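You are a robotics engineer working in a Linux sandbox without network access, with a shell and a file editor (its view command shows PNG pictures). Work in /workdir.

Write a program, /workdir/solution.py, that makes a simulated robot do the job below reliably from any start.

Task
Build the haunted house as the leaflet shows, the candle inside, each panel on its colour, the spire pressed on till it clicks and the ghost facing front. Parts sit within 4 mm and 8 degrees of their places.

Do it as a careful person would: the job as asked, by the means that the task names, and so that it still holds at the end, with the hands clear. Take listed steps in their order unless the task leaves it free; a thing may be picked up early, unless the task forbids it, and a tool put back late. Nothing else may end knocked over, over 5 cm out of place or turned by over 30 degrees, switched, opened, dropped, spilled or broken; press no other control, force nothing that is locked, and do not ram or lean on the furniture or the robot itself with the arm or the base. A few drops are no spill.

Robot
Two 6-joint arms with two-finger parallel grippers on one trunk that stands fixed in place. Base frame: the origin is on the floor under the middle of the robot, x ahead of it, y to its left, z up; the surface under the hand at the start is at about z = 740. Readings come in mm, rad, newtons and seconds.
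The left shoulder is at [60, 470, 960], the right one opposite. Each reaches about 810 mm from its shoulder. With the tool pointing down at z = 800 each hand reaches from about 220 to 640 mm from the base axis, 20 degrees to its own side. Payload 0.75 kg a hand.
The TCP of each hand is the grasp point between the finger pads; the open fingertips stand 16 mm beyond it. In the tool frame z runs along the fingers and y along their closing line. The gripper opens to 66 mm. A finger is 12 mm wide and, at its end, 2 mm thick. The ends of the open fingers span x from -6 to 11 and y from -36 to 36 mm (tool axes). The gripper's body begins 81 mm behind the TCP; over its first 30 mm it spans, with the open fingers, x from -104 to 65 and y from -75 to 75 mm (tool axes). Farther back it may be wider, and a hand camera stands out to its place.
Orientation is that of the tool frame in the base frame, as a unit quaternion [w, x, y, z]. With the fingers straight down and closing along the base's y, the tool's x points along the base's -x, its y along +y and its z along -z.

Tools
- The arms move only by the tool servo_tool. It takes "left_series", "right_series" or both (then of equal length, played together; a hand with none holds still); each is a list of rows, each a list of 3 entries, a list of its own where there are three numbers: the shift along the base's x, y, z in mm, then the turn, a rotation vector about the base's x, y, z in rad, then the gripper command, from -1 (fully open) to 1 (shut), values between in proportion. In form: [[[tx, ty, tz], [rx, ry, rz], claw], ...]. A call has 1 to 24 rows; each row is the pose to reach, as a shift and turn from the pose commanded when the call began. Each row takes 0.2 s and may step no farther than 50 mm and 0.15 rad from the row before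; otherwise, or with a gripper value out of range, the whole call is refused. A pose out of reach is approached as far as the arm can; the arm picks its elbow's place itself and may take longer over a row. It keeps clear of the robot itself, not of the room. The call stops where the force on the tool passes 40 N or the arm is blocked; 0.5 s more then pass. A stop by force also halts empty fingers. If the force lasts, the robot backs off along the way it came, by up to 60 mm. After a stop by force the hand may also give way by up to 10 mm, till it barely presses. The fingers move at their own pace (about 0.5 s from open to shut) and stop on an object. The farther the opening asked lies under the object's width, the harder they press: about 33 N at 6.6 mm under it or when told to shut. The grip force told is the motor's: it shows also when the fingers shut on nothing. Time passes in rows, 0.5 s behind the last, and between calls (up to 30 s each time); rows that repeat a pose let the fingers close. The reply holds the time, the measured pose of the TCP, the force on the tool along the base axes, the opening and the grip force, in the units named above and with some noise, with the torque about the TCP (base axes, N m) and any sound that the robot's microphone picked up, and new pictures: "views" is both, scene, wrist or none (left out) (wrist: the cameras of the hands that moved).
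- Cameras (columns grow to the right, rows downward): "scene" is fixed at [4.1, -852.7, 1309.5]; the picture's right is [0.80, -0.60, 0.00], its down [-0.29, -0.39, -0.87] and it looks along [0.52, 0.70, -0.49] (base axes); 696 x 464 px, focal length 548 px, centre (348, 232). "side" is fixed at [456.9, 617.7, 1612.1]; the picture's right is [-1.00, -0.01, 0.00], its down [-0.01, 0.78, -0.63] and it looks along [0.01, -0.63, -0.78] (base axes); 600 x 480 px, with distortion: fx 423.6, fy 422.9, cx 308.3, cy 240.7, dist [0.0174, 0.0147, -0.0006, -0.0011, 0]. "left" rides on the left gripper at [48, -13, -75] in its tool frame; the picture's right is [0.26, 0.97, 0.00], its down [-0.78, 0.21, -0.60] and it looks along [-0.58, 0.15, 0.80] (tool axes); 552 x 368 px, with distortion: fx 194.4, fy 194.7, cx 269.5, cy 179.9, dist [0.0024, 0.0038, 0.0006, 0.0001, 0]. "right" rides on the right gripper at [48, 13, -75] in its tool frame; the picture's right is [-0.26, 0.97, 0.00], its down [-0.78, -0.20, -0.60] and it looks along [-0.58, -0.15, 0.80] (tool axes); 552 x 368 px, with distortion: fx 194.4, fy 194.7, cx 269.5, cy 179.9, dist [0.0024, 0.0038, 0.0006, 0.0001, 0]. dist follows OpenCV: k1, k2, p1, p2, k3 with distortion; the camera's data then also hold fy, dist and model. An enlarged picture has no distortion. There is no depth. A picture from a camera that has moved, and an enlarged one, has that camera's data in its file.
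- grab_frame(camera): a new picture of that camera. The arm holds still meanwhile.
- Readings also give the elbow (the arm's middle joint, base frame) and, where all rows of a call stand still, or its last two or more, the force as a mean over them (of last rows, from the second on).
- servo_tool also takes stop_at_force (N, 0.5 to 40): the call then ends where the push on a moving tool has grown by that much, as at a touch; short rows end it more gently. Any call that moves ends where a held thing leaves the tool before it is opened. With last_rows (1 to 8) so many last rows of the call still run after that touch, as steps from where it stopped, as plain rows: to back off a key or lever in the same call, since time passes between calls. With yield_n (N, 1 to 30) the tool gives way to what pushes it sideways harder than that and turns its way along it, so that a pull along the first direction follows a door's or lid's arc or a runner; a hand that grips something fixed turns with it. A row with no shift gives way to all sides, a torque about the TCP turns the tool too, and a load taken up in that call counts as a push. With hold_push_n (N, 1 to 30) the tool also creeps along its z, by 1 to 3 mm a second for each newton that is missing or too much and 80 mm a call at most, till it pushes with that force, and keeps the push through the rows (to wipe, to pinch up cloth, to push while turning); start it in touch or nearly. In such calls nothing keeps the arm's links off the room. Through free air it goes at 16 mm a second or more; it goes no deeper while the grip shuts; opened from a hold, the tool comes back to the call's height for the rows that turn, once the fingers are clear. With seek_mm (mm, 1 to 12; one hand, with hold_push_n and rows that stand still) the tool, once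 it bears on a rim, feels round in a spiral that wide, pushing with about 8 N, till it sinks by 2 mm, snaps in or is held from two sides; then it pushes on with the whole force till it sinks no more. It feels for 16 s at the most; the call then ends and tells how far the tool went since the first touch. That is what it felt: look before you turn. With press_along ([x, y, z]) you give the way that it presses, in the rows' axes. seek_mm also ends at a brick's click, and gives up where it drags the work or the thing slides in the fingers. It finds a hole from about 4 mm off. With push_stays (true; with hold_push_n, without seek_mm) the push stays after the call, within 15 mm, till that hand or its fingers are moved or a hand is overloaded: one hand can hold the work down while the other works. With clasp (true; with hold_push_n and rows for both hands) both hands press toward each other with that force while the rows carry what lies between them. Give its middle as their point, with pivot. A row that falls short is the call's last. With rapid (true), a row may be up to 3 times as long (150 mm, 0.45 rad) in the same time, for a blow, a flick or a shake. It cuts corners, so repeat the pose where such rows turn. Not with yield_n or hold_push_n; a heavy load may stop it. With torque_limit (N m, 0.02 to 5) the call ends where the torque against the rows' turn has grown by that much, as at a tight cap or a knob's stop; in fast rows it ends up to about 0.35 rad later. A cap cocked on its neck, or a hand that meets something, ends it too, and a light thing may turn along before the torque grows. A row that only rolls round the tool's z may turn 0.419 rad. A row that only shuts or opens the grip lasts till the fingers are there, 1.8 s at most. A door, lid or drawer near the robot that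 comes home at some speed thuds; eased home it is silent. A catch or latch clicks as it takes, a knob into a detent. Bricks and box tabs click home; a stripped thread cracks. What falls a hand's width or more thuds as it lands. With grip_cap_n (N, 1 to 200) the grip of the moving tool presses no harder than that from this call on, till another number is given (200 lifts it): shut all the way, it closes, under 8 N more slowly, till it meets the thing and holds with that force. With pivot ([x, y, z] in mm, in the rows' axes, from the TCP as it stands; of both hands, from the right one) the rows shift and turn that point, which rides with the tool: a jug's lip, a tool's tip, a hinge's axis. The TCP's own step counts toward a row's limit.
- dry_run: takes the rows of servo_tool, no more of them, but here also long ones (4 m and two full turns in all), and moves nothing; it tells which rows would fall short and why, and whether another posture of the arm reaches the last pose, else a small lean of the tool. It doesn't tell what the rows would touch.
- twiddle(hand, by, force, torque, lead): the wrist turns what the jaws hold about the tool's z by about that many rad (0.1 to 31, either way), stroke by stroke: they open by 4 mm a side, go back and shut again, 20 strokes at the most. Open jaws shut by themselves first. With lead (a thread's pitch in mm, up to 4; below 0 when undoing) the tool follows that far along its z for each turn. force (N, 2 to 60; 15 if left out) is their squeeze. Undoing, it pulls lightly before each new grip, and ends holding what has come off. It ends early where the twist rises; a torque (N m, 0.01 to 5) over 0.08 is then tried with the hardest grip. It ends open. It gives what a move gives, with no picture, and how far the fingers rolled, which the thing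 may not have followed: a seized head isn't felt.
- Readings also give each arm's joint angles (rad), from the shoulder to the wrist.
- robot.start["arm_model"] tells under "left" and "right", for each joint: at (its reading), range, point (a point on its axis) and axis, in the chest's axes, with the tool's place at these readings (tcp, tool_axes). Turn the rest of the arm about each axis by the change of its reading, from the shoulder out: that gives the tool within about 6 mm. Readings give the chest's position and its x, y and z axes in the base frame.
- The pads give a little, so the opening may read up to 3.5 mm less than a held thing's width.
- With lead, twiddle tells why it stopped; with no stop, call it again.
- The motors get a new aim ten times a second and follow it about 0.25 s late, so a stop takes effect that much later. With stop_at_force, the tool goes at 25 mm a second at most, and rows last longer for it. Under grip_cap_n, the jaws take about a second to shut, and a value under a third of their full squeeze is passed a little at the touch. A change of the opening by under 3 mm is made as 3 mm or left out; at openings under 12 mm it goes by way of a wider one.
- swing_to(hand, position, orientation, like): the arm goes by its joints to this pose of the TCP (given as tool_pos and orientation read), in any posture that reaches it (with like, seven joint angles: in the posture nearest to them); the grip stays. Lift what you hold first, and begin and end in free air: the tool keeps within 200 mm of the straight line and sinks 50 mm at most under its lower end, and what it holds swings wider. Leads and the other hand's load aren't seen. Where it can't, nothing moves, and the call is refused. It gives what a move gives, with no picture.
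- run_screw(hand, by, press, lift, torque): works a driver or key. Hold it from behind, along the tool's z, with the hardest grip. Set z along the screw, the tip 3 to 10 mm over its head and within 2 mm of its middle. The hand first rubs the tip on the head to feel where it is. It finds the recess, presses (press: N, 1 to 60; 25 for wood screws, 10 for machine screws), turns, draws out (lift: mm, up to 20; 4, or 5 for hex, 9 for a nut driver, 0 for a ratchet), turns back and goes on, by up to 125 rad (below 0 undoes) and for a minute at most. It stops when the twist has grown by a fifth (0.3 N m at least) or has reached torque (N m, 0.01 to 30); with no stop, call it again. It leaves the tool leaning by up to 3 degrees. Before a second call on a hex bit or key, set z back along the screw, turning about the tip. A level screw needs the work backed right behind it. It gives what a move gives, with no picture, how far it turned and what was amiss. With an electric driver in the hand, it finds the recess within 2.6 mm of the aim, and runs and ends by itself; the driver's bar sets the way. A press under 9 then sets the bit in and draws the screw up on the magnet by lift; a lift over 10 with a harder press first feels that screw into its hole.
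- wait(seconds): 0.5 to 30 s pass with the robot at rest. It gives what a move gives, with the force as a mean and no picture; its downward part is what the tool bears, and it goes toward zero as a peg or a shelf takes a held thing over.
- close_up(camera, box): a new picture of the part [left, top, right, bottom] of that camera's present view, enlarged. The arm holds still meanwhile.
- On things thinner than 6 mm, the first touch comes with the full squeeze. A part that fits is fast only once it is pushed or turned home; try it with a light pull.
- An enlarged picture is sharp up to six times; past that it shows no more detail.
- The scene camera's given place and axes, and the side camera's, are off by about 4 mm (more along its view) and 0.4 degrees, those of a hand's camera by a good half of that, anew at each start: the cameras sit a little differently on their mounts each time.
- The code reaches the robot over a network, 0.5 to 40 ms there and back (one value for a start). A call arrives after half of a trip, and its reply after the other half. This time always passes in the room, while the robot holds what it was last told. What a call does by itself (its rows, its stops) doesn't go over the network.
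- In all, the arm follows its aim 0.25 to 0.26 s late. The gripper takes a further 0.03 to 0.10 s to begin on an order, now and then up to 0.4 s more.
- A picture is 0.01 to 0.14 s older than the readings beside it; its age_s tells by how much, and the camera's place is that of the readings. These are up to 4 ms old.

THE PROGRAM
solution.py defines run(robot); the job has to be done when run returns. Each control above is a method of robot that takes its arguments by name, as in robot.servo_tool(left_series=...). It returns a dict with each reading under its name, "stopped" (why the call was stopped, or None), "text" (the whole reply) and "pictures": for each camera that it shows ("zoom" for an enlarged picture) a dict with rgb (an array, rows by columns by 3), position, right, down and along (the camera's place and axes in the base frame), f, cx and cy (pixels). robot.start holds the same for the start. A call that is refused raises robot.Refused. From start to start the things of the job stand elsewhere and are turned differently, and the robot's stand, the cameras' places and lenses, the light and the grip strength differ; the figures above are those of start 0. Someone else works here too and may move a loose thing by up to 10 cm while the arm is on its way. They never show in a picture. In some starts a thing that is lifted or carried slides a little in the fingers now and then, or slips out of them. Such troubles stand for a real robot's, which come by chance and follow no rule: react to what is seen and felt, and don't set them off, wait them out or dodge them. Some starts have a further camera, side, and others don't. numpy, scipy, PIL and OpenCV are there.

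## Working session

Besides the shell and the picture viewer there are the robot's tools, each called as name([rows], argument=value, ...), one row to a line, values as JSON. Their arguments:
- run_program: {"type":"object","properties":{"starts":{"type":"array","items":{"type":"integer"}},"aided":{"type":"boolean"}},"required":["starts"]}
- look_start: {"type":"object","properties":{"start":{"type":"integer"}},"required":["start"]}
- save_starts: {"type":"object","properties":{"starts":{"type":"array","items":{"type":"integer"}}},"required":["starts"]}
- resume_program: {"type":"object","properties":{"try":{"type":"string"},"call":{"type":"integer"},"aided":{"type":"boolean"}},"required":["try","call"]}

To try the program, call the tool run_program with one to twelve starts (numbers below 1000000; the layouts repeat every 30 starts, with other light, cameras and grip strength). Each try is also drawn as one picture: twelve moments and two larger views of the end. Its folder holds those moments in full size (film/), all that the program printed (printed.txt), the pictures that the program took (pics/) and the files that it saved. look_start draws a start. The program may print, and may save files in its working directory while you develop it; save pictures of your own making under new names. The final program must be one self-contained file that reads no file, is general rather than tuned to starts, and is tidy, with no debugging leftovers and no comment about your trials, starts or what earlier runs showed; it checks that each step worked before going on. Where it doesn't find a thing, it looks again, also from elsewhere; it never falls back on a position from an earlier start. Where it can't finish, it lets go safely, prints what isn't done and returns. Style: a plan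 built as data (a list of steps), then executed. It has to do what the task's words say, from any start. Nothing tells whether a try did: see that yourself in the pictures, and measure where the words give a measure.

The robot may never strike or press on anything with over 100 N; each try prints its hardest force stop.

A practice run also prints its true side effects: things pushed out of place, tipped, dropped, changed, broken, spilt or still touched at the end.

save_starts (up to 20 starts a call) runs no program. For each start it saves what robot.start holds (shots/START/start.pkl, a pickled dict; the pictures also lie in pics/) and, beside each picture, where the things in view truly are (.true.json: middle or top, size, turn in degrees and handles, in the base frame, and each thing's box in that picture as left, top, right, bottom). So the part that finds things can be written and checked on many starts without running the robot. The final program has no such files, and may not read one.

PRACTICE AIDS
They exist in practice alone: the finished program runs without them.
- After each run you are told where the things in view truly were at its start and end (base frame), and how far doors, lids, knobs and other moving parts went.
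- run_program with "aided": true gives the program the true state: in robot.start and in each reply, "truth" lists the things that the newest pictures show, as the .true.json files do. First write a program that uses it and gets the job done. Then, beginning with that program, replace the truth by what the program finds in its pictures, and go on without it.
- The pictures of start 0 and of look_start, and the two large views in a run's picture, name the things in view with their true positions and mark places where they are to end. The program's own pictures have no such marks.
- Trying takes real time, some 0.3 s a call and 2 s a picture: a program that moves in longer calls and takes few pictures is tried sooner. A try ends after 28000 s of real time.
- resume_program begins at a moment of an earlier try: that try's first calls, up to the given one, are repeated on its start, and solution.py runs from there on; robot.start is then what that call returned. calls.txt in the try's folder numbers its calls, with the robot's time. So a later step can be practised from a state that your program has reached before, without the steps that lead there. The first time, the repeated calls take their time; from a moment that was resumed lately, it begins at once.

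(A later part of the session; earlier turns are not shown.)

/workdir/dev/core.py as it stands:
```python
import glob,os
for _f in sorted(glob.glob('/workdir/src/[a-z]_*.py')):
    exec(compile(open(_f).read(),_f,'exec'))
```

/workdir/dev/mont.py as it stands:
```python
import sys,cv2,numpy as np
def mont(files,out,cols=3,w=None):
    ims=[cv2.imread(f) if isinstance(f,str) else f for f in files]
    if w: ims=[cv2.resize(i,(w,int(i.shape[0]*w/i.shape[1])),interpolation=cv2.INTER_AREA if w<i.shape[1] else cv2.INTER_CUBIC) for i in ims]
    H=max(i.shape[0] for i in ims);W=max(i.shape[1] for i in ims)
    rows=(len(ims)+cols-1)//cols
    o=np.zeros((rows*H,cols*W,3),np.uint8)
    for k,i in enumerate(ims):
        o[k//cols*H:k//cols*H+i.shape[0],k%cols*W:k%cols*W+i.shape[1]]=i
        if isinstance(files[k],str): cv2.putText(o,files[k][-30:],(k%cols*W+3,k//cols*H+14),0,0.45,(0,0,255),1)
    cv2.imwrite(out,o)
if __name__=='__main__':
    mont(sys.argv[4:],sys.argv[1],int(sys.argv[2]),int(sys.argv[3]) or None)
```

```bash
cd /workdir; cat src/h_route.py
```

```text
# ---------------------------------------------------------------- routes

STANDOFF, GAPE, LIFT, HOVER = 40.0, 14.0, 30.0, 22.0
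BACKED = pose((0, 0, -STANDOFF))
ALOFT = pose((500, 0, 1500))
LAWN_SPOTS = [(105, 80), (105, 25), (100, -61), (55, -58), (0, -72), (-100, -61), (-108, -10), (-108, 85)]
MEETINGS = np.array([pose(spot, rot_z(yaw * DEG) @ rot_y(pitch * DEG) @ rot_x(roll * DEG))
                     for spot in [(290, 0, 1000), (290, 0, 1060), (350, 0, 1110), (330, 110, 1060), (330, -110, 1060)]
                     for yaw in range(0, 360, 20) for pitch in range(-60, 61, 20) for roll in (-35, 0, 35)])


@dataclass
class Hold:
    """One arm's share in carrying a thing: its grasp, and the thing's poses where it takes it and lets go."""
    arm: Arm
    grasp: Grasp
    start: np.ndarray
    end: np.ndarray


def open_hand(grasp):
    return hand_model(round(grasp.width + GAPE))


@functools.lru_cache(None)
def fitting_grasps(model):
    """The grasps at which the open hand keeps clear of the thing itself."""
    space = Space([(ALOFT, model)])
    return [grasp for grasp in model.grasps if space.clearance([(ALOFT @ grasp.pose, open_hand(grasp))], 3) > 2.5]


def crowding(room):
    return ((12 - room) / 6) ** 2 if room > 2.5 else np.inf


@functools.lru_cache(None)
def beside(model, first):
    """What it costs a second hand to hold a thing beside the first, by the thing's turn between them and its grasp."""
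    space = Space([(ALOFT @ first.pose, open_hand(first))])

    def cost(tool, grasp):
        if tool[:3, 2] @ first.pose[:3, 2] > 0.8 or norm(apply(tool, PAD) - apply(first.pose, PAD)) < 20:
            return np.inf
        return crowding(space.clearance([(ALOFT @ tool, open_hand(grasp))], 16) - 4)

    return np.array([[cost(turn @ grasp.pose, grasp) for grasp in fitting_grasps(model)] for turn in model.alike(np.eye(4))])


def effort(arm, stages):
    """The worst strain among tool poses that follow one another; inf where the wrist would flip between them."""
    q = arm.postures(stages)
    return np.where(np.abs(q - q[0]).max((0, -1)) < 1.2, arm.chain.strain(q).max(0), np.inf)


def towing(handle, move):
    """The hand's move that tows a host by this handle through the given one."""
    return move if handle.model.turns else pose((move @ handle.pose - handle.pose)[:3, 3])


class Station:
    """Alike poses of a thing at one place, and what it costs to hold it there, by arm, pose and grasp."""

    def __init__(self, arms, grasps, poses, rise, space):
        self.arms, self.grasps, self.poses, self.space = arms, grasps, poses, space
        tools = poses[:, None] @ np.array([grasp.pose for grasp in grasps])
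        self.stages = np.array([tools, raised(tools, rise), tools @ BACKED])
        self.strain = np.array([effort(arm, self.stages) for arm in arms])

    def crowding(self, k, n, arm=None):
        room, grasp = 12.0, self.grasps[n]
        for T in self.stages[:, k, n]:
            if room > 2.5:
                room = self.space.clearance([(T, open_hand(grasp))] + ([arm.forearm_at(T)] if arm else []), room)
        return crowding(room)

    def cheapest(self):
        """For each arm and grasp the least cost, and the number of the pose that gives it."""
        costs, numbers = np.full(self.strain.shape[::2], np.inf), np.zeros(self.strain.shape[::2], int)
        for a, n in np.ndindex(costs.shape):
            for k in np.argsort(self.strain[a, :, n]):
                if self.strain[a, k, n] < costs[a, n]:
                    cost = self.strain[a, k, n] + self.crowding(k, n, self.arms[a])
                    if cost < costs[a, n]:
                        costs[a, n], numbers[a, n] = cost, k
        return costs, numbers

    def best(self, further, limit):
        """The cheapest way (arm, pose, grasp) to hold it here, given further costs for each arm and grasp."""
        costs, way = self.strain + further[:, None], None
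        for a, k, n in zip(*np.unravel_index(np.argsort(costs, axis=None)[:80], costs.shape)):
            if costs[a, k, n] < limit:
                cost = costs[a, k, n] + self.crowding(k, n, self.arms[a])
                if cost < limit:
                    limit, way = cost, (a, k, n)
        return (limit, way) if way else (np.inf, None)

    def after(self, moves):
        """Roughly the least cost for each arm and grasp, had the place and all round it made each of these moves."""
        costs = np.full((len(moves), *self.strain.shape[::2]), np.inf)
        for n in range(len(self.grasps)):
            crowd = np.array([self.crowding(k, n) for k in range(len(self.poses))])
            roomy = np.isfinite(crowd)
            if roomy.any():
                stages = moves[:, None] @ self.stages[:, None, roomy, n]
                costs[..., n] = np.array([effort(arm, stages) + crowd[roomy] for arm in self.arms]).min(-1).T
        return costs


class Router:
    """Chooses arms and grasps that take a thing to its place: directly, by setting it down or by the other hand."""

    def __init__(self, scene):
        self.scene = scene

    def free_spots(self, thing):
        """Poses in which a thing could stand on the lawn or on the table."""
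        scene, base, foot = self.scene, self.scene.things['base'], -thing.model.low[2]
        lawn = [base.pose @ pose((x, y, foot)) for x, y in LAWN_SPOTS]
        table = [pose((x, y, TABLE_Z + foot)) for y in (0, 30, -30, 60, -60, 90, -90, 130, -130, 180, -180, 240, -240, 300, -300)
                 for x in np.arange(scene.front + 25, 620, 25 if abs(y) < 100 else 60)]
        found = []
        for spots, but, room in ((lawn, [base, thing], 10), (table, [thing], 22)):
            space = Space([(other.pose, other.model) for other in scene.present(but)], 0)
            found += [T for T in spots if space.clearance([(T, thing.model)], room) >= room]
        return [T @ flat_pose(0, 0, 0, yaw * DEG) for T in found for yaw in range(0, 360, 40 if thing.model.turns else 360)]

    def route(self, thing, seats, shunned=(), direct=False, towards=None):
        """The holds that take a thing to one of these poses, best one towards a point, and their cost.

        It shuns holds that have been tried.
        """
        arms, model = self.scene.arms, thing.model
        space, grasps = self.scene.space(but=[thing]), list(fitting_grasps(model))
        if thing.holder in arms:
            grasps.append(Grasp(inverse(thing.local), thing.holder.opening + 2, 0))
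            starts, taking = [thing.pose], np.full((2, len(grasps)), np.inf)
            taking[arms.index(thing.holder), -1], first = 0, np.zeros(taking.shape, int)
        else:
            starts = model.alike(thing.pose)
            taking, first = Station(arms, grasps, starts, LIFT, space).cheapest()
            for hold in shunned:
                taking[arms.index(hold.arm)] += [2 * (grasp is hold.grasp) for grasp in grasps]
        ends = np.concatenate([model.alike(seat) for seat in seats])
        target = Station(arms, grasps, ends, model.entry + HOVER, space)
        if towards is not None:
            target.strain += np.linalg.norm(ends[:, None, :3, 3] - towards, axis=-1) / 60
        giving, last = target.cheapest()
        own = np.array([grasp.cost for grasp in grasps])
        a, n = np.unravel_index((taking + giving + own).argmin(), taking.shape)
        cost = (taking + giving + own)[a, n]
        holds = [Hold(arms[a], grasps[n], starts[first[a, n]], ends[last[a, n]])]
        taking, giving = taking + own + model.bother, giving + own
        if cost > taking.min() + giving.min() and not direct:
            relay = (self.via_stand if model.stands else self.via_air)(thing, grasps, taking, giving, cost, space)
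            if relay:
                cost, (a, left, m), (b, taken, n) = relay
                holds = [Hold(arms[a], grasps[m], starts[first[a, m]], left), Hold(arms[b], grasps[n], taken, ends[last[b, n]])]
        return holds, cost

    def via_stand(self, thing, grasps, taking, giving, limit, space):
        """The cheapest way to set a thing down and to take it anew: its cost, and twice an arm, a pose and a grasp."""
        relay, stations = None, [Station(self.scene.arms, grasps, thing.model.alike(T), LIFT, space) for T in self.free_spots(thing)]
        least = np.array([[(station.strain + further[:, None]).min() for further in (taking, giving)] for station in stations])
        for k in np.argsort(least.sum(1)) if stations else ():
            if least[k].sum() >= limit:
                break
            station = stations[k]
            cost, one = station.best(taking, limit - least[k, 1] - 0.2)
            more, two = station.best(giving, limit - cost) if one else (0, None)
            if two:
                limit = cost + more
                relay = (limit, *((a, station.poses[j], n) for a, j, n in (one, two)))
        return relay

    def via_air(self, thing, grasps, taking, giving, limit, space):
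        """The same for passing it from one hand to the other."""
        arms, model, relay = self.scene.arms, thing.model, None
        sharing, places = np.array([beside(model, grasp) for grasp in grasps]), MEETINGS @ pose(-model.middle)
        costs = taking[:, :, None, None] + sharing + giving[::-1, None, None, :sharing.shape[2]]
        for a, m, j, n in zip(*np.unravel_index(np.argsort(costs, axis=None)[:24], costs.shape)):
            cost, turn = costs[a, m, j, n], model.alike(np.eye(4))[j]
            if cost + 0.3 >= limit:
                break
            holds = (arms[a], grasps[m].pose), (arms[1 - a], turn @ grasps[n].pose)
            strain = sum(effort(arm, np.array([places @ tool, places @ tool @ BACKED @ BACKED])) for arm, tool in holds)
            for k in np.argsort(strain)[:30]:
                if cost + strain[k] < limit:
                    one, two = ([(places[k] @ tool, hand_model(30)), arm.forearm_at(places[k] @ tool)] for arm, tool in holds)
                    if min(space.clearance(one + two + [(places[k], model)], 30), Space(one).clearance(two[1:], 30),
                           Space(two).clearance(one[1:], 30)) >= 30:
                        limit = cost + strain[k]
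                        relay = (limit, (a, places[k], m), (1 - a, places[k] @ turn, n))
        return relay

    def prospects(self, jobs, host, moves):
        """Roughly what the jobs (a part, its seat on the base) would cost after each of these moves of a host."""
        scene, base = self.scene, self.scene.things['base']
        built, gone, total = [(thing.pose, thing.model) for thing in scene.family(base)], scene.family(base), 0
        for thing, seat in jobs:
            model, grasps, still = thing.model, fitting_grasps(thing.model), np.eye(4)[None]
            gone.append(thing)
            if host is base or thing.holder is host:
                source = Station(scene.arms, grasps, model.alike(thing.pose), LIFT, scene.space(but=gone))
                target = Station(scene.arms, grasps, model.alike(base.pose @ seat), model.entry + HOVER, Space(built))
                taking = np.minimum(source.after(still if host is base else moves) + [grasp.cost for grasp in grasps], 20)
                giving = np.minimum(target.after(moves if host is base else still), 20)
                relay = taking.min((1, 2)) + giving.min((1, 2))
                if not model.stands:
                    sharing = np.array([beside(model, grasp).min(0) for grasp in grasps])
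                    relay = ((taking[..., None] + sharing).min(2) + giving[:, ::-1]).min((1, 2))
                total = total + np.minimum((taking + giving).min((1, 2)), relay + model.bother) ** 1.5
            built.append((base.pose @ seat, model))
        return total

    def best_tow(self, jobs, host, handle, home, leash, but=()):
        """The move of a host, towed by a part on it, that eases the jobs most, and by how much.

        It turns as it trails behind the part, and stays within a leash of its home.
        """
        scene, T = self.scene, host.pose
        board, grip = Model(host.model.solids[:1]), handle.pose[:3, 3]
        space = Space([(thing.pose, thing.model) for thing in scene.present(scene.family(host) + list(but))], 0, scene.back + 10)
        room, lever = min(space.clearance([(T, board)], 9), 9) - 1, grip - apply(T, board.middle)
        ticks = np.linspace(-1.3 * leash, 1.3 * leash, 31)
        moves = [flat_pose(*(grip + (x, y, 0)), (lever[0] * y - lever[1] * x) / (board.radius ** 2 + norm(lever[:2]) ** 2)) @ pose(-grip)
                 for x in ticks for y in ticks]
        moves = np.array([np.eye(4)] + [
            move for move in moves if norm((move @ T - home)[:2, 3]) < leash and (move @ T)[0, 3] > scene.front + 80
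            and all(space.clearance([(between(T, move @ T, share), board)], room) >= room for share in (1, 0.7, 0.35))])
        corners = (moves @ T @ np.c_[board.corners, np.ones(8)].T)[:, :3]
        overhang = np.maximum(scene.front - corners[:, 0].min(1), 0)
        costs = self.prospects(jobs, host, moves) + (overhang / 20) ** 2 + np.linalg.norm(corners - corners[0], axis=1).mean(1) / 25
        costs[0] -= 8
        return moves[costs.argmin()], costs[0] - costs.min()

    def tow_hold(self, host, handle, move):
        """The hold on a part that tows its host through a move, or through as much of it as can be done."""
        scene, grasps, family = self.scene, fitting_grasps(handle.model), self.scene.family(host)
        for share in (1, 0.65, 0.35):
            part = between(host.pose, move @ host.pose, share) @ inverse(host.pose)
            ends = [Station(scene.arms, grasps, towing(handle, M) @ handle.model.alike(handle.pose), 0,
                            scene.space(family, [(M @ thing.pose, thing.model) for thing in family if thing is not handle]))
                    for M in (np.eye(4), part)]
            costs, best = ends[0].strain + ends[1].strain + [grasp.cost for grasp in grasps], (np.inf, None)
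            for a, k, n in zip(*np.unravel_index(np.argsort(costs, axis=None), costs.shape)):
                if costs[a, k, n] < best[0]:
                    cost = costs[a, k, n] + sum(end.crowding(k, n, scene.arms[a]) for end in ends)
                    if cost < best[0]:
                        best = cost, Hold(scene.arms[a], grasps[n], ends[0].poses[k], ends[1].poses[k])
            if best[1]:
                return best[1], part
        raise Trouble(f'no hand can slide the {host.name}')

    def spots_to_wait(self, thing, seats, move, swept):
        """The free spots from which a thing is best taken to its seat later, when the base has made a move."""
        scene, base, model = self.scene, self.scene.things['base'], thing.model
        earlier, grasps = list(seats)[:list(seats).index(thing)], fitting_grasps(model)
        house = [(move @ base.pose, base.model)] + [(move @ base.pose @ seats[part], part.model) for part in earlier]
        space, rated = scene.space([base, thing] + earlier, house), []
        giving = Station(scene.arms, grasps, model.alike(move @ base.pose @ seats[thing]), model.entry + HOVER, space).cheapest()[0]
        for T in self.free_spots(thing):
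            on_lawn = T[2, 3] > BOARD_Z
            if on_lawn or swept.clearance([(T, model)], 20) >= 20:
                station = Station(scene.arms, grasps, model.alike(move @ T if on_lawn else T), LIFT, space)
                further = np.minimum(giving - giving.min() if np.isfinite(giving.min()) else 0 * giving, model.bother + 3)
                rated.append((station.best(further, 20)[0], T))
        return [T for _, T in sorted(rated, key=lambda entry: entry[0])[:10]]
```

```bash
cd /workdir; grep -n "=====\|TROUBLE\|route " runs/027_start131/log.txt | cut -c1-170 | tail -60
```

```text
1:   0 ===== survey base 0 cpu 0
56: 147 ===== install candle 86 cpu 17
57: 148 route candle 2.7 [('left', array([489.,  18., 758.]))]
87: 192 ===== slide base 119 cpu 19
100: 256 route pumpkin 1.4 [('right', array([ 460., -300.,  740.]))]
136: 353 ===== install post 1 195 cpu 45
137: 353 route post 1 0.1 [('right', array([ 328., -110.,  772.]))]
171: 424 ===== install post 2 227 cpu 47
172: 424 route post 2 0.0 [('right', array([416., -62., 772.]))]
205: 484 ===== install post 3 256 cpu 49
206: 485 route post 3 0.0 [('right', array([281., -21., 772.]))]
242: 637 ===== install post 4 287 cpu 52
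243: 637 route post 4 0.0 [('right', array([368.,  26., 772.]))]
274: 804 ===== slide panel rack 318 cpu 54
276: 807 ===== install yellow panel 318 cpu 56
277: 807 route yellow panel 0.5 [('left', array([305., -66., 772.]))]
329: 879 ===== install green panel 355 cpu 59
330: 880 route green panel 0.6 [('left', array([325.,   2., 772.]))]
392: 962 ===== install orange panel 401 cpu 62
393: 963 route orange panel 9.7 [('left', array([ 380.,    9., 1072.])), ('right', array([373., -85., 772.]))]
456:1057 ===== install purple panel 458 cpu 65
457:1057 route purple panel 0.5 [('left', array([393., -18., 772.]))]
514:1125 ===== install ceiling 502 cpu 68
515:1125 route ceiling 0.3 [('left', array([348., -41., 872.]))]
592:1173 ===== install roof 534 cpu 70
593:1173 route roof 0.3 [('right', array([349., -41., 878.]))]
662:1241 ===== install spire 579 cpu 73
663:1242 route spire 3.4 [('right', array([348., -43., 948.]))]
707:1296 ===== install pumpkin 612 cpu 76
708:1297 route pumpkin 2.3 [('right', array([ 351., -150.,  772.]))]
753:1375 ===== install ghost 660 cpu 79
754:1376 route ghost 2.7 [('right', array([473., -49., 772.]))]
791:1439 ===== install tree 696 cpu 84
792:1440 route tree 5.1 [('left', array([ 293.,   17., 1012.])), ('right', array([254., -93., 772.]))]
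835:1527 ===== install fence 1 748 cpu 89
836:1527 route fence 1 6.2 [('left', array([ 330.,  121., 1052.])), ('right', array([ 339., -201.,  772.]))]
851:1561 TROUBLE the fence 1 is not where it was
852:1561 route fence 1 4.9 [('left', array([ 330.,  121., 1052.])), ('right', array([ 339., -201.,  772.]))]
860:1581 TROUBLE the fence 1 is not where it was
861:1581 route fence 1 4.9 [('left', array([ 332., -102., 1050.])), ('right', array([ 339., -201.,  772.]))]
868:1597 TROUBLE the fence 1 has slid in the fingers
869:1597 route fence 1 4.9 [('left', array([ 332., -102., 1050.])), ('right', array([ 339., -201.,  772.]))]
879:1615 TROUBLE the fence 1 is not where it was
880:1616 route fence 1 4.9 [('left', array([ 332., -102., 1050.])), ('right', array([ 339., -201.,  772.]))]
890:1636 TROUBLE the fence 1 is not where it was
891:1636 route fence 1 4.9 [('left', array([ 332., -102., 1050.])), ('right', array([ 339., -201.,  772.]))]
944:1726 TROUBLE the fence 1 has slid in the fingers
945:1726 route fence 1 inf [('left', array([ 339., -201.,  772.]))]
946:1726 route fence 1 6.9 [('right', array([ 355.,    7., 1100.])), ('left', array([454., 250., 760.]))]
1000:1852 TROUBLE the fence 1 has slid in the fingers
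1001:1852 route fence 1 5.5 [('left', array([ 332.,  118., 1050.])), ('right', array([ 339., -201.,  772.]))]
1038:1955 TROUBLE the fence 1 is not where it was
1044:1973 ===== install fence 2 963 cpu 110
1045:1973 route fence 2 7.9 [('left', array([ 330.,  121., 1052.])), ('right', array([ 488., -120.,  772.]))]
1070:2038 TROUBLE the fence 2 is not where it was
1071:2038 route fence 2 6.6 [('left', array([ 330.,  121., 1052.])), ('right', array([ 488., -120.,  772.]))]
1135:2142 ===== inspect base 1054 cpu 118
```

```bash
cd /workdir; sed -n 835,1044p runs/027_start131/log.txt | cut -c1-190 | grep -v "miss " | head -150
```

```text
1527 ===== install fence 1 748 cpu 89
1527 route fence 1 6.2 [('left', array([ 330.,  121., 1052.])), ('right', array([ 339., -201.,  772.]))]
1535   p236 l panel rack sh 0.98 n 207 su 1 [-0.6 -1.3  0.1  0.  -0.   0.2]
1535   p236 l fence 1 sh 0.95 n 61 su 0 [ 0.2  0.1 -0.   0.1 -0.6  0.2]
1536   p237 l panel rack sh 0.91 n 149 su 0 [ 0.2  0.1  0.1  0.   0.  -0. ]
1536   p237 l fence 1 sh 0.93 n 54 su 0 [0.  0.  0.1 0.  0.2 0. ]
1538   p238 l panel rack sh 0.86 n 106 su 0 [-0.3 -0.1  0.2 -0.  -0.  -0. ]
1538   p238 l fence 1 sh 0.98 n 56 su 0 [-0.1  0.   0.2  0.   0.1 -0. ]
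1541 grip 5.2 [-1.   0.  -0.7 -0.   0.  -0. ]
1544 lifted [ 0.4 -0.5 30.5] [ 2.9  0.  -2.1]
1545   p239 l fence 1 sh 0.89 n 26 su 0 [-0.  -0.   0.   0.1 -0.1  0. ]
1553   p240 l fence 1 sh 0.98 n 40 su 0 [ 0.1  0.1 -0.1  0.1  0.2  0. ]
1561   p241 r fence 1 sh 0.41 n 68 su 1 [ 0.2  1.  -0.3  1.3  0.9  1.1]
1561   p241 r fence 1 sh 0.52 n 107 su 1 [-1.   4.5 -1.2  4.4  2.   2.3]
1561   p241 r fence 1 sh 0.48 n 75 su 0 [-1.3  4.5 -1.4  3.9  2.4  2.7]
1561 TROUBLE the fence 1 is not where it was
1561 route fence 1 4.9 [('left', array([ 330.,  121., 1052.])), ('right', array([ 339., -201.,  772.]))]
1569   p242 l fence 1 sh 0.91 n 36 su 0 [ 0.1  0.1 -0.2  0.2  0.   0.1]
1577   p243 r fence 1 sh 0.57 n 72 su 2 [ 1.5  0.6 -1.6  0.9  0.6  0.8]
1577   p243 r fence 1 sh 0.58 n 76 su 1 [-1.1  4.6 -1.2  5.4  3.2  3.6]
1577   p243 r fence 1 sh 0.84 n 71 su 4 [-5.   2.   2.6  9.9  9.7 11.6]
1580   p244 r fence 1 sh 0.39 n 71 su 4 [ 0.2  1.   2.  -0.5 -0.7 -1. ]
1581   p244 r fence 1 sh 0.38 n 76 su 4 [ 0.7  2.3  1.9  0.2 -3.  -0. ]
1581   p244 r fence 1 sh 0.55 n 73 su 1 [ 1.7  0.4  0.3 -5.2 -3.2 -5.9]
1581 TROUBLE the fence 1 is not where it was
1581 route fence 1 4.9 [('left', array([ 332., -102., 1050.])), ('right', array([ 339., -201.,  772.]))]
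1590   p245 l fence 1 sh 0.19 n 13 su 0 [ 0.9  0.6 -1.2 -0.5 -0.3 -0.5]
1590   p245 l fence 1 sh 0.46 n 22 su 3 [ 3.4  6.  -6.8  0.7 -0.3  1.1]
1590   p245 l fence 1 sh 0.39 n 14 su 1 [-4.  10.8 -0.2  9.8  3.8  9.4]
1596   p246 r fence 1 sh 0.16 n 38 su 1 [ 0.3 -0.3  1.9  0.5 -0.2  0.1]
1596   p246 r fence 1 sh 0.18 n 53 su 1 [-2.1  0.1  4.   4.7  1.8  2.7]
1597   p246 r fence 1 sh 0.15 n 48 su 3 [  8.   -0.6  -7.5  -9.3  -8.5 -11.5]
1597 TROUBLE the fence 1 has slid in the fingers
1597 route fence 1 4.9 [('left', array([ 332., -102., 1050.])), ('right', array([ 339., -201.,  772.]))]
1602   p247 l fence 1 sh 0.21 n 8 su 0 [ 0.5  0.5 -0.5 -0.1 -0.1 -0.2]
1602   p247 l fence 1 sh 0.35 n 18 su 1 [ 1.8  3.8 -3.7  1.3  0.3  1.5]
1602   p247 l fence 1 sh 0.40 n 16 su 2 [-2.8 12.4 -1.5 15.5  8.9 16.3]
1608   p248 r fence 1 sh 0.13 n 33 su 0 [ 0.8 -0.2 -0.6 -0.6 -0.4 -0.5]
1608   p248 r fence 1 sh 0.18 n 49 su 1 [-2.4 -0.6  3.4  3.6  2.3  2.8]
1608   p248 r fence 1 sh 0.23 n 46 su 1 [-0.5  1.7  0.9  1.3 -4.1 -2.3]
1615   p249 r fence 1 sh 0.38 n 48 su 3 [-3.3 -1.4  4.1  0.4  0.1 -0.9]
1615   p249 r fence 1 sh 0.49 n 58 su 2 [-2.8 -4.8  4.6 -4.8 -2.5 -4.8]
1615   p249 r fence 1 sh 0.58 n 71 su 1 [-1.3 -3.9  1.4 -6.9 -4.3 -6.8]
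1615 TROUBLE the fence 1 is not where it was
1616 route fence 1 4.9 [('left', array([ 332., -102., 1050.])), ('right', array([ 339., -201.,  772.]))]
1622   p250 l fence 1 sh 0.32 n 13 su 0 [ 1.1  0.8 -1.2 -0.4 -0.3 -0.4]
1622   p250 l fence 1 sh 0.29 n 18 su 2 [ 2.6  5.  -5.9 -0.3 -0.4  0.2]
1622   p250 l fence 1 sh 0.53 n 11 su 1 [ 2.2 10.  -8.4  5.3  2.   4.9]
1627   p251 r fence 1 sh 0.17 n 48 su 2 [-2.2  0.   3.4  3.6  2.   2.6]
1627   p251 r fence 1 sh 0.20 n 46 su 1 [-2.3  0.1  3.3  4.2  2.   2.7]
1627   p251 r fence 1 sh 0.12 n 26 su 4 [  6.8  -1.7  -9.1 -15.2  -7.9 -14.2]
1636   p252 r fence 1 sh 0.31 n 45 su 4 [-3.3 -1.   2.5 -0.1  0.1 -1.2]
1636   p252 r fence 1 sh 0.56 n 70 su 3 [-3.9 -4.5  4.5 -5.2 -2.7 -5.2]
1636   p252 r fence 1 sh 0.53 n 64 su 1 [-3.5 -4.4  3.7 -6.  -3.4 -5.8]
1636 TROUBLE the fence 1 is not where it was
1636 route fence 1 4.9 [('left', array([ 332., -102., 1050.])), ('right', array([ 339., -201.,  772.]))]
1643   p253 l fence 1 sh 0.35 n 14 su 0 [ 1.1  0.7 -1.2 -0.4 -0.3 -0.4]
1643   p253 l fence 1 sh 0.42 n 15 su 0 [ 0.4  1.7 -1.   0.3 -0.1  0.5]
1643   p253 l fence 1 sh 0.36 n 24 su 0 [ 2.6  1.1 -1.9  0.8 -0.1  0.9]
1648   p254 r fence 1 sh 0.18 n 36 su 1 [-1.4 -0.3  3.2  2.3  1.4  1.7]
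1648   p254 r fence 1 sh 0.14 n 53 su 10 [  7.5  -2.2  -9.3 -13.3  -9.1 -11.9]
1648   p254 r fence 1 sh 0.23 n 48 su 1 [-0.6  1.4  0.6  1.1 -3.9 -3.8]
1657   p255 r fence 1 sh 0.32 n 51 su 2 [ 0.5 -0.1  1.1 -0.9 -0.5 -1.4]
1657   p255 r fence 1 sh 0.35 n 39 su 2 [ 2.2 -3.1  1.6 -4.6 -2.7 -4.5]
1657   p255 r fence 1 sh 0.98 n 134 su 4 [  4.3  -2.4   2.9  -7.6 -12.5 -11.5]
1660   p256 r fence 1 sh 0.90 n 161 su 1 [0.3 0.3 0.5 0.1 0.1 0.1]
1663   p257 r fence 1 sh 0.92 n 143 su 1 [0.2 0.3 0.2 0.2 0.2 0.2]
1668 grip 5.2 [ 0.9  0.   0.8 -0.   0.1  0. ]
1673   p258 r fence 1 sh 0.95 n 80 su 0 [-0.4  0.   0.8  0.3  0.4  0.1]
1693   p259 l base sh 1.00 n 87 su 0 [-0.5 -0.1  0.  -0.   0.  -0.1]
1693   p259 l fence 1 sh 0.63 n 100 su 2 [-1.4 -1.  -0.2 -0.8  0.6  0.2]
1693   p259 l fence 1 sh 0.60 n 91 su 0 [-1.4 -1.1 -0.3 -1.   0.6  0.2]
1694   p259 l fence 1 sh 0.62 n 91 su 0 [-1.5 -1.5 -0.8 -1.   0.6  0.2]
1695   p260 r base sh 0.91 n 59 su 0 [-0.  -0.4  0.1  0.   0.   0.1]
1695   p260 r fence 1 sh 0.78 n 83 su 4 [ 0.8 -0.1  0.5 -0.5 -0.6  0. ]
1697   p261 l base sh 1.00 n 74 su 0 [-0.   0.2 -0.   0.  -0.  -0. ]
1697   p261 l fence 1 sh 0.69 n 92 su 0 [-0.2 -0.1 -0.4 -0.4 -0.   0.3]
1697   p261 l fence 1 sh 0.68 n 89 su 0 [-0.  -0.1 -0.4 -0.5 -0.2  0.3]
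1697   p261 l fence 1 sh 0.61 n 86 su 0 [-0.1 -0.2 -0.5 -0.5 -0.3  0.4]
1698   p262 r base sh 0.97 n 112 su 0 [-0.2  0.  -0.  -0.  -0.   0. ]
1698   p262 r fence 1 sh 0.86 n 87 su 0 [0.2 0.3 0.3 0.2 0.1 0.1]
1707   p263 l base sh 1.00 n 74 su 0 [-0.   0.1 -0.   0.  -0.  -0. ]
1707   p263 l fence 1 sh 0.70 n 89 su 0 [-0.4 -0.2 -0.3 -0.3 -0.   0.1]
1707   p263 l fence 1 sh 0.70 n 89 su 0 [-0.4 -0.4 -0.4 -0.5 -0.2  0. ]
1707   p263 l fence 1 sh 0.64 n 90 su 0 [-0.2 -0.3 -0.3 -0.5 -0.4  0.1]
1708   p264 r base sh 0.98 n 114 su 0 [-0.2 -0.2 -0.1 -0.  -0.   0. ]
1708   p264 r fence 1 sh 0.88 n 87 su 0 [0.3 0.2 0.2 0.2 0.1 0. ]
1713    at 0 left [-2.6 -1.6  0.9] [-5.4 -2.9 11.8]
1715    at 0 left [-2.6 -1.4  0.8] [-6.1 -6.8 10.8]
1716   p265 l fence 1 sh 0.14 n 24 su 1 [-0.4 -0.   0.6  0.5 -1.  -0.1]
1716   p265 l fence 1 sh 0.94 n 74 su 2 [ 2.   0.3  4.3  3.3 -8.  -0.4]
1716 is down [-0.8 -1.   5.1  3.2 -7.8 -0.2]
1725   p266 l base sh 1.00 n 74 su 0 [ 0.2  0.4 -0.   0.  -0.   0. ]
1725   p266 l fence 1 sh 0.70 n 95 su 0 [-0.1 -0.  -0.4  0.1 -0.1 -0. ]
1725   p266 l fence 1 sh 0.68 n 93 su 0 [ 0.   0.1 -0.4  0.2 -0.2  0.1]
1725   p266 l fence 1 sh 0.69 n 94 su 0 [ 0.1  0.2 -0.4  0.3 -0.4  0.2]
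1726   p267 r base sh 1.00 n 122 su 0 [-0.3 -0.2  0.1 -0.   0.   0. ]
1726   p267 r fence 1 sh 0.90 n 97 su 1 [0.4 0.7 0.4 0.6 0.2 0.2]
1726 TROUBLE the fence 1 has slid in the fingers
1726 route fence 1 inf [('left', array([ 339., -201.,  772.]))]
1726 route fence 1 6.9 [('right', array([ 355.,    7., 1100.])), ('left', array([454., 250., 760.]))]
1751   p268 r fence 1 sh 0.98 n 111 su 1 [-0.1 -0.2 -0.3 -0.5  0.3  0.1]
1761   p269 l fence 1 sh 0.89 n 99 su 2 [1.1 0.7 1.2 0.5 0.2 0.2]
1764   p270 l fence 1 sh 0.87 n 118 su 1 [0.3 0.4 0.7 0.2 0.1 0. ]
1766   p271 l fence 1 sh 0.79 n 91 su 1 [ 0.4  0.5  0.4 -0.   0.   0.1]
1766   p271 l fence 1 sh 0.79 n 90 su 1 [0.5 0.5 0.3 0.2 0.1 0.1]
1766   p271 l fence 1 sh 0.65 n 84 su 1 [0.5 0.1 0.4 1.  0.5 0.8]
1773 grip 5.2 [-0.5  0.   0.5  0.  -0.1 -0. ]
1779   p272 l fence 1 sh 0.77 n 36 su 0 [ 0.3  0.8 -0.3  0.3 -0.2  0.3]
1779   p272 l fence 1 sh 0.78 n 34 su 0 [ 0.3  0.8 -0.3  0.4 -0.3  0.2]
1779   p272 l fence 1 sh 0.77 n 38 su 0 [ 0.5  0.9 -0.5  0.4 -0.2  0.4]
1812   p273 r panel rack sh 0.92 n 368 su 4 [ 0.6 -1.8 -0.4  0.  -0.2 -0.2]
1812   p273 r fence 1 sh 0.93 n 146 su 4 [ 0.8  1.6  1.1 -0.4 -1.3  0.3]
1812   p274 l panel rack sh 0.90 n 132 su 1 [-0.4  0.6  0.3  0.  -0.1  0. ]
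1812   p274 l fence 1 sh 0.78 n 21 su 1 [-0.5 -0.   0.1 -0.1  0.2 -0.2]
1816   p275 r panel rack sh 0.82 n 334 su 1 [ 0.4  0.1 -0.2  0.1 -0.1 -0. ]
1816   p275 r panel rack sh 0.82 n 334 su 1 [ 0.5  0.1 -0.2  0.1 -0.2 -0. ]
1816   p275 r fence 1 sh 0.92 n 181 su 1 [ 0.4  0.2 -0.   0.3 -0.4  0.4]
1816   p276 l panel rack sh 0.90 n 123 su 1 [ 0.   0.7  0.2 -0.  -0.   0. ]
1816   p276 l fence 1 sh 0.76 n 20 su 0 [-0.2  0.  -0.  -0.   0.1 -0.1]
1824   p277 r panel rack sh 0.83 n 335 su 1 [ 0.3 -0.  -0.   0.1 -0.1 -0. ]
1824   p277 r panel rack sh 0.83 n 335 su 1 [ 0.4 -0.  -0.1  0.1 -0.1  0. ]
1824   p277 r fence 1 sh 0.94 n 182 su 0 [ 0.2  0.1 -0.3  0.1 -0.2  0.2]
1825   p278 l panel rack sh 0.89 n 129 su 1 [-0.4  0.4  0.1 -0.   0.  -0.1]
1825   p278 l fence 1 sh 0.79 n 21 su 0 [-0.2 -0.   0.1 -0.   0.1 -0.1]
1832   p279 r panel rack sh 0.87 n 349 su 1 [ 0.5 -0.   0.   0.1 -0.1 -0. ]
1832   p279 r fence 1 sh 0.91 n 172 su 0 [ 0.3 -0.1  0.2  0.  -0.1  0.2]
1833   p280 l panel rack sh 0.97 n 124 su 1 [-0.4  0.1  0.3 -0.1 -0.   0. ]
1833   p280 l fence 1 sh 0.42 n 13 su 0 [-0.   0.1 -0.1 -0.   0.1 -0. ]
1838    at 0 left [ 1.3 -0.3  5.2] [-4.6  3.6  6.5]
1839    at 0 left [1.4 0.1 3.1] [-1.5  3.7 10.3]
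1841    at 0 left [1.3 0.1 3. ] [ 1.1  2.3 16.8]
1843   p281 r fence 1 sh 0.21 n 51 su 6 [-0.3 -2.1  1.  -4.5  0.3  0.1]
1843   p281 r fence 1 sh 0.93 n 183 su 3 [ -0.5  -3.    5.3 -11.3   2.1   0.3]
1843 is down [  1.3  -3.2   8.3 -11.3   1.9   0.4]
1851   p282 r panel rack sh 0.82 n 324 su 1 [ 0.7 -0.   0.1  0.1 -0.1 -0.1]
1851   p282 r panel rack sh 0.82 n 324 su 1 [ 0.8 -0.  -0.   0.1 -0.1 -0.1]
1851   p282 r fence 1 sh 0.91 n 174 su 1 [ 0.6  0.2 -0.6  0.2 -0.7  0.2]
1852   p283 l panel rack sh 0.97 n 120 su 0 [-0.2 -0.   0.1 -0.  -0.  -0.1]
1852   p283 l fence 1 sh 0.81 n 27 su 1 [-0.3 -0.2  0.5  0.   0.2 -0.3]
1852 TROUBLE the fence 1 has slid in the fingers
1852 route fence 1 5.5 [('left', array([ 332.,  118., 1050.])), ('right', array([ 339., -201.,  772.]))]
1871   p284 l fence 1 sh 0.86 n 27 su 1 [-0.1  0.   0.3  0.1  0.4 -0.2]
1879   p285 r fence 1 sh 0.86 n 80 su 4 [ 1.7  0.2  1.5 -1.2 -0.5 -0.7]
1883   p286 r fence 1 sh 0.88 n 108 su 3 [ 0.3 -0.4  0.2 -1.3  0.3 -0.5]
1885   p287 r fence 1 sh 0.78 n 144 su 2 [ 0.3 -0.   0.9 -0.1  0.2 -0.1]
1885   p287 r fence 1 sh 0.83 n 143 su 2 [ 0.3 -0.1  1.  -0.2  0.2 -0.2]
1885   p287 r fence 1 sh 0.87 n 146 su 2 [ 0.2 -0.1  1.2 -0.   0.3 -0. ]
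1893   p288 r fence 1 sh 0.84 n 141 su 4 [ 0.4  0.   1.4 -0.5 -0.2 -0.4]
1893   p288 r fence 1 sh 0.82 n 131 su 3 [ 0.3 -0.2  1.8 -0.7 -0.2 -0.5]
```

```bash
cd /workdir; cat src/d_see.py
```

```text
# ---------------------------------------------------------------- seeing

def camera_pose(picture):
    u, _, v = np.linalg.svd(np.c_[picture['right'], picture['down'], picture['along']])
    return pose(picture['position'], u @ v)


def sample(image, pixels):
    shape = pixels.shape[:-1]
    flat = pixels.reshape(-1, 2).astype(np.float32)
    flat = np.pad(flat, ((0, -len(flat) % 1024), (0, 0))).reshape(-1, 1024, 2)
    values = cv2.remap(image, flat, None, cv2.INTER_LINEAR, borderMode=cv2.BORDER_REPLICATE)
    return values.reshape(flat.shape[0] * 1024, -1)[:int(np.prod(shape))].reshape(*shape, -1)


def thinned(chosen, most):
    """The numbers of the chosen ones; evenly spread where they are too many."""
    numbers = np.flatnonzero(chosen)
    return numbers[np.linspace(0, len(numbers) - 1, min(most, len(numbers))).astype(int)]


def cast(eye, rays, scenery):
    """For each ray the distance to what it meets first, that solid, its owner and its colour."""
    depth = np.where(rays[:, 2] < -0.05, (TABLE_Z - eye[2]) / np.minimum(rays[:, 2], -0.05), 1e4)
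    solids, owners = np.zeros(len(rays), np.int64), np.zeros(len(rays), np.int64)
    colours = np.tile(log_colour(TABLE), (len(rays), 1))
    for owner, T, model in scenery:
        origin, local = (eye - T[:3, 3]) @ T[:3, :3], rays @ T[:3, :3]
        for solid in model.solids if aimed_at(model, origin, local).any() else ():
            near = np.flatnonzero(aimed_at(solid, origin, local))
            if len(near):
                reach, normals = solid.hit(origin, local[near])
                first = reach < depth[near]
                at = near[first]
                depth[at], solids[at], owners[at] = reach[first], id(solid), id(owner)
                colours[at] = np.nan if solid.colour is None else solid.colour + shade(normals[first] @ T[2, :3])[:, None]
    return depth, solids, owners, colours


def aimed_at(body, origin, rays):
    """Which rays pass through the ball round a solid or a model."""
    to_middle = body.middle - origin
    tangent = to_middle @ to_middle - body.radius ** 2
    return rays @ to_middle > (np.sqrt(tangent) if tangent > 0 else -np.inf)


def shade(normal_z):
    return np.log(0.72 + 0.28 * normal_z)


class Picture:
    """An enlarged picture of a hand camera; it holds while that arm stays where it is."""

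    def __init__(self, arm, data):
        self.arm, self.rgb = arm, data['rgb']
        self.f, self.centre = data['f'], np.array([data['cx'], data['cy']]) - 0.5
        self.size = np.array(self.rgb.shape[1::-1])
        self.plain = self.rgb.astype(np.float32)
        self.log = np.log(cv2.GaussianBlur(self.plain, (0, 0), 0.6) + BLACK_LEVEL)
        self.soft = cv2.blur(self.log, (5, 5))
        arm.refine(camera_pose(data) @ inverse(arm.mount), 1e-4)

    @property
    def pose(self):
        return self.arm.pose @ self.arm.eye

    def pixels(self, seen):
        """Where points, given in the camera's frame, lie in the picture."""
        return self.centre + self.f * seen[..., :2] / np.maximum(seen[..., 2:], 1.0)

    def holds(self, pixels, margin=2):
        return ((pixels > margin) & (pixels < self.size - 1 - margin)).all(-1)

    def rays(self, pixels):
        return unit(np.c_[(pixels - self.centre) / self.f, np.ones(len(pixels))])

    def outline(self, parts, T, scenery, spacing=4.0, most=700):
        """Points on the edges that should show of these parts, which are posed in the frame T."""
        view = inverse(self.pose) @ T
        ends, ids = [], []
        for local, model in parts:
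            eye = inverse(view @ local)[:3, 3]
            for solid in model.solids:
                if solid.sharp:
                    facing = np.einsum('ijk,ik->ij', solid.normals, unit(eye - solid.ends[:, 0]))
                    rim = (facing[:, 0] > 0) != (facing[:, 1] > 0)
                    crease = (facing.min(1) > 0.05) & (np.abs(np.diff(solid.normals @ (T @ local)[2, :3])[:, 0]) > 0.8)
                    ends.append(apply(local, solid.ends[rim | crease]))
                    ids += [id(solid)] * len(ends[-1])
        ends, ids = np.concatenate(ends), np.array(ids)
        drawn = np.clip(self.pixels(apply(view, ends)), -self.size, 2 * self.size)
        lengths = np.linalg.norm(drawn[:, 1] - drawn[:, 0], axis=1)
        marks = np.arange(spacing / 2, lengths.sum(), spacing)
        which = np.searchsorted(lengths.cumsum(), marks)
        share = ((lengths.cumsum()[which] - marks) / lengths[which])[:, None]
        edges = Edges(ends[which, 0] * share + ends[which, 1] * (1 - share), unit(ends[which, 1] - ends[which, 0]), ids[which])
        pixels, _, seen = edges.drawn(self, view)
        edges = edges.only(thinned(self.holds(pixels, 4) & (seen[:, 2] > 15), 2 * most))
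        if not len(edges):
            return edges
        pixels, normals, seen = edges.drawn(self, view)
        probes = (pixels + np.array([-0.3, 0.3, -2.0, 2.0])[:, None, None] * normals).reshape(-1, 2)
        scenery = scenery(T) + [(parts, T @ local, model) for local, model in parts]
        met = cast(self.pose[:3, 3], self.rays(probes) @ self.pose[:3, :3].T, scenery)
        depth, solids, owners, colours = (a.reshape(4, len(pixels), *a.shape[1:]) for a in met)
        ground = self.pose[:3, 3] + self.rays(pixels) @ self.pose[:3, :3].T * depth[..., None]
        unknown = np.isnan(colours[..., 0]) | (solids == 0) & ((np.abs(ground[..., 0] - 460) > 190) | (np.abs(ground[..., 1]) > 600))
        colours[unknown] = sample(self.soft, pixels + np.array([-6.0, 6, -6, 6])[:, None, None] * normals)[unknown] - self.arm.balance
        reach = np.linalg.norm(seen, axis=1)
        in_view = (solids[:2] == edges.solids).any(0) & (depth[:2].min(0) > reach - 3 - reach / self.f * 6)
        in_view &= (depth[2:] > reach - 3 - reach / self.f * 25).all(0) | (owners[2:] == id(parts)).all(0)
        edges.steps = colours[3] - colours[2]
        steady = np.abs(edges.steps - (colours[1] - colours[0])).max(1) < 0.45
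        plain = (np.linalg.norm(edges.steps, axis=1) > 0.12) | (edges.steps.std(1) > 0.02)
        return edges.only(thinned(in_view & steady & plain, most))

    def strength(self, edges, before, after):
        """How well the colour steps from before to after agree with those that the edges should show."""
        expected = edges.steps[:, None]
        step = after - before
        light, expected_light = step.mean(-1), expected.mean(-1)
        tint = expected - expected_light[..., None]
        tint_size = np.linalg.norm(tint, axis=-1)
        by_tint = (step * tint).sum(-1) / np.maximum(tint_size, 0.08)
        sure = np.clip(np.abs(expected_light) / 0.35 - 0.6, 0, 1)
        by_light = sure * light * np.sign(expected_light) + (1 - sure) * 0.4 * np.abs(light)
        return (2 * by_tint + by_light) / (2 * tint_size + np.abs(expected_light) + 0.15)

    def responses(self, edges, view, reach, stride):
        """The edges' strength at steps along their normals."""
        pixels, normals, _ = edges.drawn(self, view)
        count = int(np.ceil(reach / stride))
        half = max(1, int(round(1.0 / stride)))
        steps = np.arange(-count - half, count + half + 1) * stride
        spots = pixels[:, None] + steps[None, :, None] * normals[:, None]
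        along = normals[:, None, ::-1] * [1, -1]
        profile = sum(sample(self.log, spots + k * along) for k in (-1.3, 0, 1.3)) / 3
        response = self.strength(edges, profile[:, :-2 * half], profile[:, 2 * half:])
        return steps[half:-half], response * self.holds(spots[:, half:-half], 1)

    def crossing(self, edges, view, near):
        """Where, close to these offsets along the normals, the colour is halfway between both sides."""
        pixels, normals, _ = edges.drawn(self, view)
        steps = np.arange(-4, 5) * 0.5
        spots = pixels[:, None] + (near[:, None] + steps)[..., None] * normals[:, None]
        along = normals[:, None, ::-1] * [1, -1]
        profile = sum(sample(self.plain, spots + k * along) for k in (-1.3, 0, 1.3)) / 3
        change = profile[:, -1] - profile[:, 0]
        slope = np.maximum((np.diff(profile, axis=1) * change[:, None]).sum(-1), 0) ** 2 + 1e-9
        return near + (slope * (steps[1:] - 0.25)).sum(1) / slope.sum(1)

    def fit(self, parts, T, cover, scenery):
        """Fits the parts as one body, from pose T with this covariance in that frame; scenery(T) tells what else is there."""
        camera = inverse(self.pose)
        edges = self.outline(parts, T, scenery)
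        if len(edges) < 12:
            return Fit(T)
        J = edges.gradient(self, camera @ T)
        doubt = np.sqrt(np.einsum('ij,jk,ik->i', J, cover, J))
        reach = float(np.clip(3 * np.percentile(doubt, 80), 4, 90))
        x, prior = self.vote(edges, camera @ T, cover, reach), np.linalg.inv(cover + 1e-10 * np.eye(6))
        for turn, width in enumerate([min(max(reach / 4, 3), 10), min(max(reach / 8, 2.5), 5), 2.5, 2, 2]):
            if turn in (0, 3) and np.abs(J @ x).max() > 1.5:
                edges = self.outline(parts, T @ from_twist(x), scenery)
                if len(edges) < 12:
                    return Fit(T)
            view = camera @ T @ from_twist(x)
            J = edges.gradient(self, view)
            steps, response = self.responses(edges, view, width + 1, 0.5)
            peaks = (response[:, 1:-1] >= response[:, :-2]) & (response[:, 1:-1] > response[:, 2:])
            rating = np.minimum(response[:, 1:-1], 0.7) * peaks * np.exp(-0.5 * (steps[1:-1] / width) ** 2)
            best = rating.argmax(1)
            power = (response[:, 1:-1] * peaks)[np.arange(len(edges)), best]
            offsets, sure = self.crossing(edges, view, steps[best + 1]), np.clip(power / 0.15 - 0.6, 0, 1)
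            step = np.zeros(6)
            for _ in range(4):
                miss = offsets - J @ step
                weights = sure / (1 + (miss / (0.45 * width)) ** 2) ** 2
                information = (J.T * weights) @ J / EDGE_NOISE ** 2
                step = np.linalg.solve(information + prior, (J.T * weights) @ offsets / EDGE_NOISE ** 2 - prior @ x)
            x = to_twist(from_twist(x) @ from_twist(step))
        good = (sure > 0.4) & (np.abs(miss) < np.maximum(1.3, 0.6 * self.f / edges.drawn(self, view)[2][:, 2]))
        measured = x + np.linalg.lstsq(information, prior @ x, rcond=1e-9)[0]
        contrast = np.minimum((edges.steps ** 2).sum(1), 0.3) * (edges.steps.std(1) > 1e-6)
        share = np.average(good, weights=contrast + 0.01)
        return Fit(T @ from_twist(x), measured, information, share, int(good.sum()), float(x @ prior @ x), edges, good)

    def vote(self, edges, view, cover, reach):
        """The twist, among those that the covariance allows, that lays most edges on the picture's."""
        J = edges.gradient(self, view)
        few = thinned(np.ones(len(edges)), 220)
        stride = max(1.0, reach / 30)
        steps, response = self.responses(edges.only(few), view, reach * 1.3, stride)
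        response = np.clip(response, -0.15, 0.45).astype(np.float32)
        values, vectors = np.linalg.eigh(cover)
        root = vectors * np.sqrt(np.maximum(values, 0))
        lever = J[few] @ root
        random = np.random.default_rng(1)
        guesses = np.zeros((1, 6))
        for blur, size in ((reach / 8, 1.2), (reach / 14, 0.45), (reach / 28, 0.2), (0, 0.07)):
            table = cv2.dilate(response, np.ones((1, 2 * int(blur / stride) + 1), np.uint8))
            trials = np.r_[guesses, np.repeat(guesses, 2400 // len(guesses), 0) + size * random.normal(size=(2400, 6))]
            at = np.rint((trials @ lever.T - steps[0]) / stride).astype(int).clip(0, len(steps) - 1)
            scores = table[np.arange(len(few)), at].mean(1) - 0.002 * (trials ** 2).sum(1)
            guesses = trials[np.argsort(-scores)[:24]]
        return root @ guesses[0]


EDGE_NOISE = 1.5


@dataclass
class Edges:
    points: np.ndarray
    directions: np.ndarray
    solids: np.ndarray
    steps: np.ndarray = None    # the change of colour across each one

    def __len__(self):
        return len(self.points)

    def only(self, which):
        return Edges(*(None if a is None else a[which] for a in vars(self).values()))

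    def drawn(self, picture, view):
        """Their pixels, their normals in the picture and their places in the camera's frame."""
        seen = apply(view, self.points)
        pixels = picture.pixels(seen)
        along = unit(picture.pixels(seen + 0.1 * self.directions @ view[:3, :3].T) - pixels)
        return pixels, along[:, ::-1] * [-1, 1], seen

    def gradient(self, picture, view):
        """How a twist of the thing moves each edge along its normal, in pixels."""
        _, normals, seen = self.drawn(picture, view)
        g = picture.f / seen[:, 2:] * np.c_[normals, -(normals * seen[:, :2]).sum(1) / seen[:, 2]] @ view[:3, :3]
        return np.c_[g, np.cross(self.points, g)]


@dataclass
class Fit:
    pose: np.ndarray
    twist: np.ndarray = None
    information: np.ndarray = None
    share: float = 0.0
    count: int = 0
    surprise: float = 0.0
    edges: Edges = None
    good: np.ndarray = None

    def sound(self, expected=False):
        """Whether it can be trusted; a few edges do for a thing that shows just where it was expected."""
        return self.surprise < 30 and (self.share >= 0.55 and self.count >= 20 or expected and self.share > 0.85 and self.count >= 12)
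```

```bash
cd /workdir; ls runs/027_start131/fit | sed -n '238,246p'; python dev/mont.py /tmp/m.png 3 620 runs/027_start131/fit/{241,243,245,263,264,265}.jpg; cat dev/dbg.py | head -60
```

```text
119.pkl
120.jpg
120.pkl
121.jpg
121.pkl
122.jpg
122.pkl
123.jpg
123.pkl
from core import *
import pickle,time
np.set_printoptions(precision=2,suppress=True,linewidth=200)
def draw(pic,fits,k=2):
    im=cv2.resize(pic.rgb[:,:,::-1],None,fx=k,fy=k,interpolation=cv2.INTER_CUBIC)
    for f in fits:
        if f.edges is None: continue
        u,_,_=f.edges.drawn(pic,inverse(pic.pose)@f.pose)
        for p,g in zip((u+.5)*k-.5,f.good): cv2.circle(im,(int(p[0]*16),int(p[1]*16)),7*k,(0,255,0) if g else (0,0,255),-1,cv2.LINE_AA,4)
    return im
def wire(im,pic,T,solids,col=(255,255,0),k=2,allv=False):
    view=inverse(pic.pose)@T; eye=inverse(view)[:3,3]
    for s in solids:
        fc=np.einsum('ijk,ik->ij',s.normals,unit(eye-s.ends[:,0]))
        m=((fc[:,0]>0)!=(fc[:,1]>0))|((fc.min(1)>0)&((s.normals[:,0]*s.normals[:,1]).sum(1)<0.8))
        for a,b in apply(view,s.ends[m]):
            if a[2]<3 and b[2]<3: continue
            if a[2]<3: a=b+(a-b)*(b[2]-3)/(b[2]-a[2])
            if b[2]<3: b=a+(b-a)*(a[2]-3)/(a[2]-b[2])
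            u=np.clip((pic.pixels(np.array([a,b]))+.5)*k-.5,-3e4,3e4)
            cv2.line(im,tuple((u[0]*16).astype(int)),tuple((u[1]*16).astype(int)),col,1,cv2.LINE_AA,4)
    return im
class Still:
    "a saved picture with a fixed pose"
    def __new__(cls,d):
        p=Picture.__new__(StillPic); p.rgb=d['rgb']; p.f=d['f']; p.centre=d['centre']; p.size=np.array(p.rgb.shape[1::-1])
        p.plain=p.rgb.astype(np.float32); p.log=np.log(cv2.GaussianBlur(p.plain,(0,0),.6)+BLACK_LEVEL); p.soft=cv2.blur(p.log,(5,5)); p.T=d['T']; p.d=d; return p
class StillPic(Picture):
    @property
    def pose(self): return self.T
def keep(sc,pic,name,**more):
    return dict(name=name,rgb=pic.rgb,f=pic.f,centre=pic.centre,T=pic.pose,side=pic.arm.side,hands={a.side:(a.pose,a.opening) for a in sc.arms},q=pic.arm.q,**more)
def truth(robot,name,k=0):
    return [t for t in robot.start['truth'] if name in t['name']][k]
def saved(run,n):
    import types
    d=pickle.load(open(glob.glob(f'/workdir/runs/{run}/fit/{n:03d}.pkl')[0],'rb')); d['rgb']=cv2.imdecode(d['rgb'],1); p=Still(d); p.arm=types.SimpleNamespace(balance=np.zeros(3))
    p.hands=[(None,T,fingers_model(round(o)) if h==d['side'] else hand_model(round(o))) for h,(T,o,q) in d['hands'].items()]
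    return p
```

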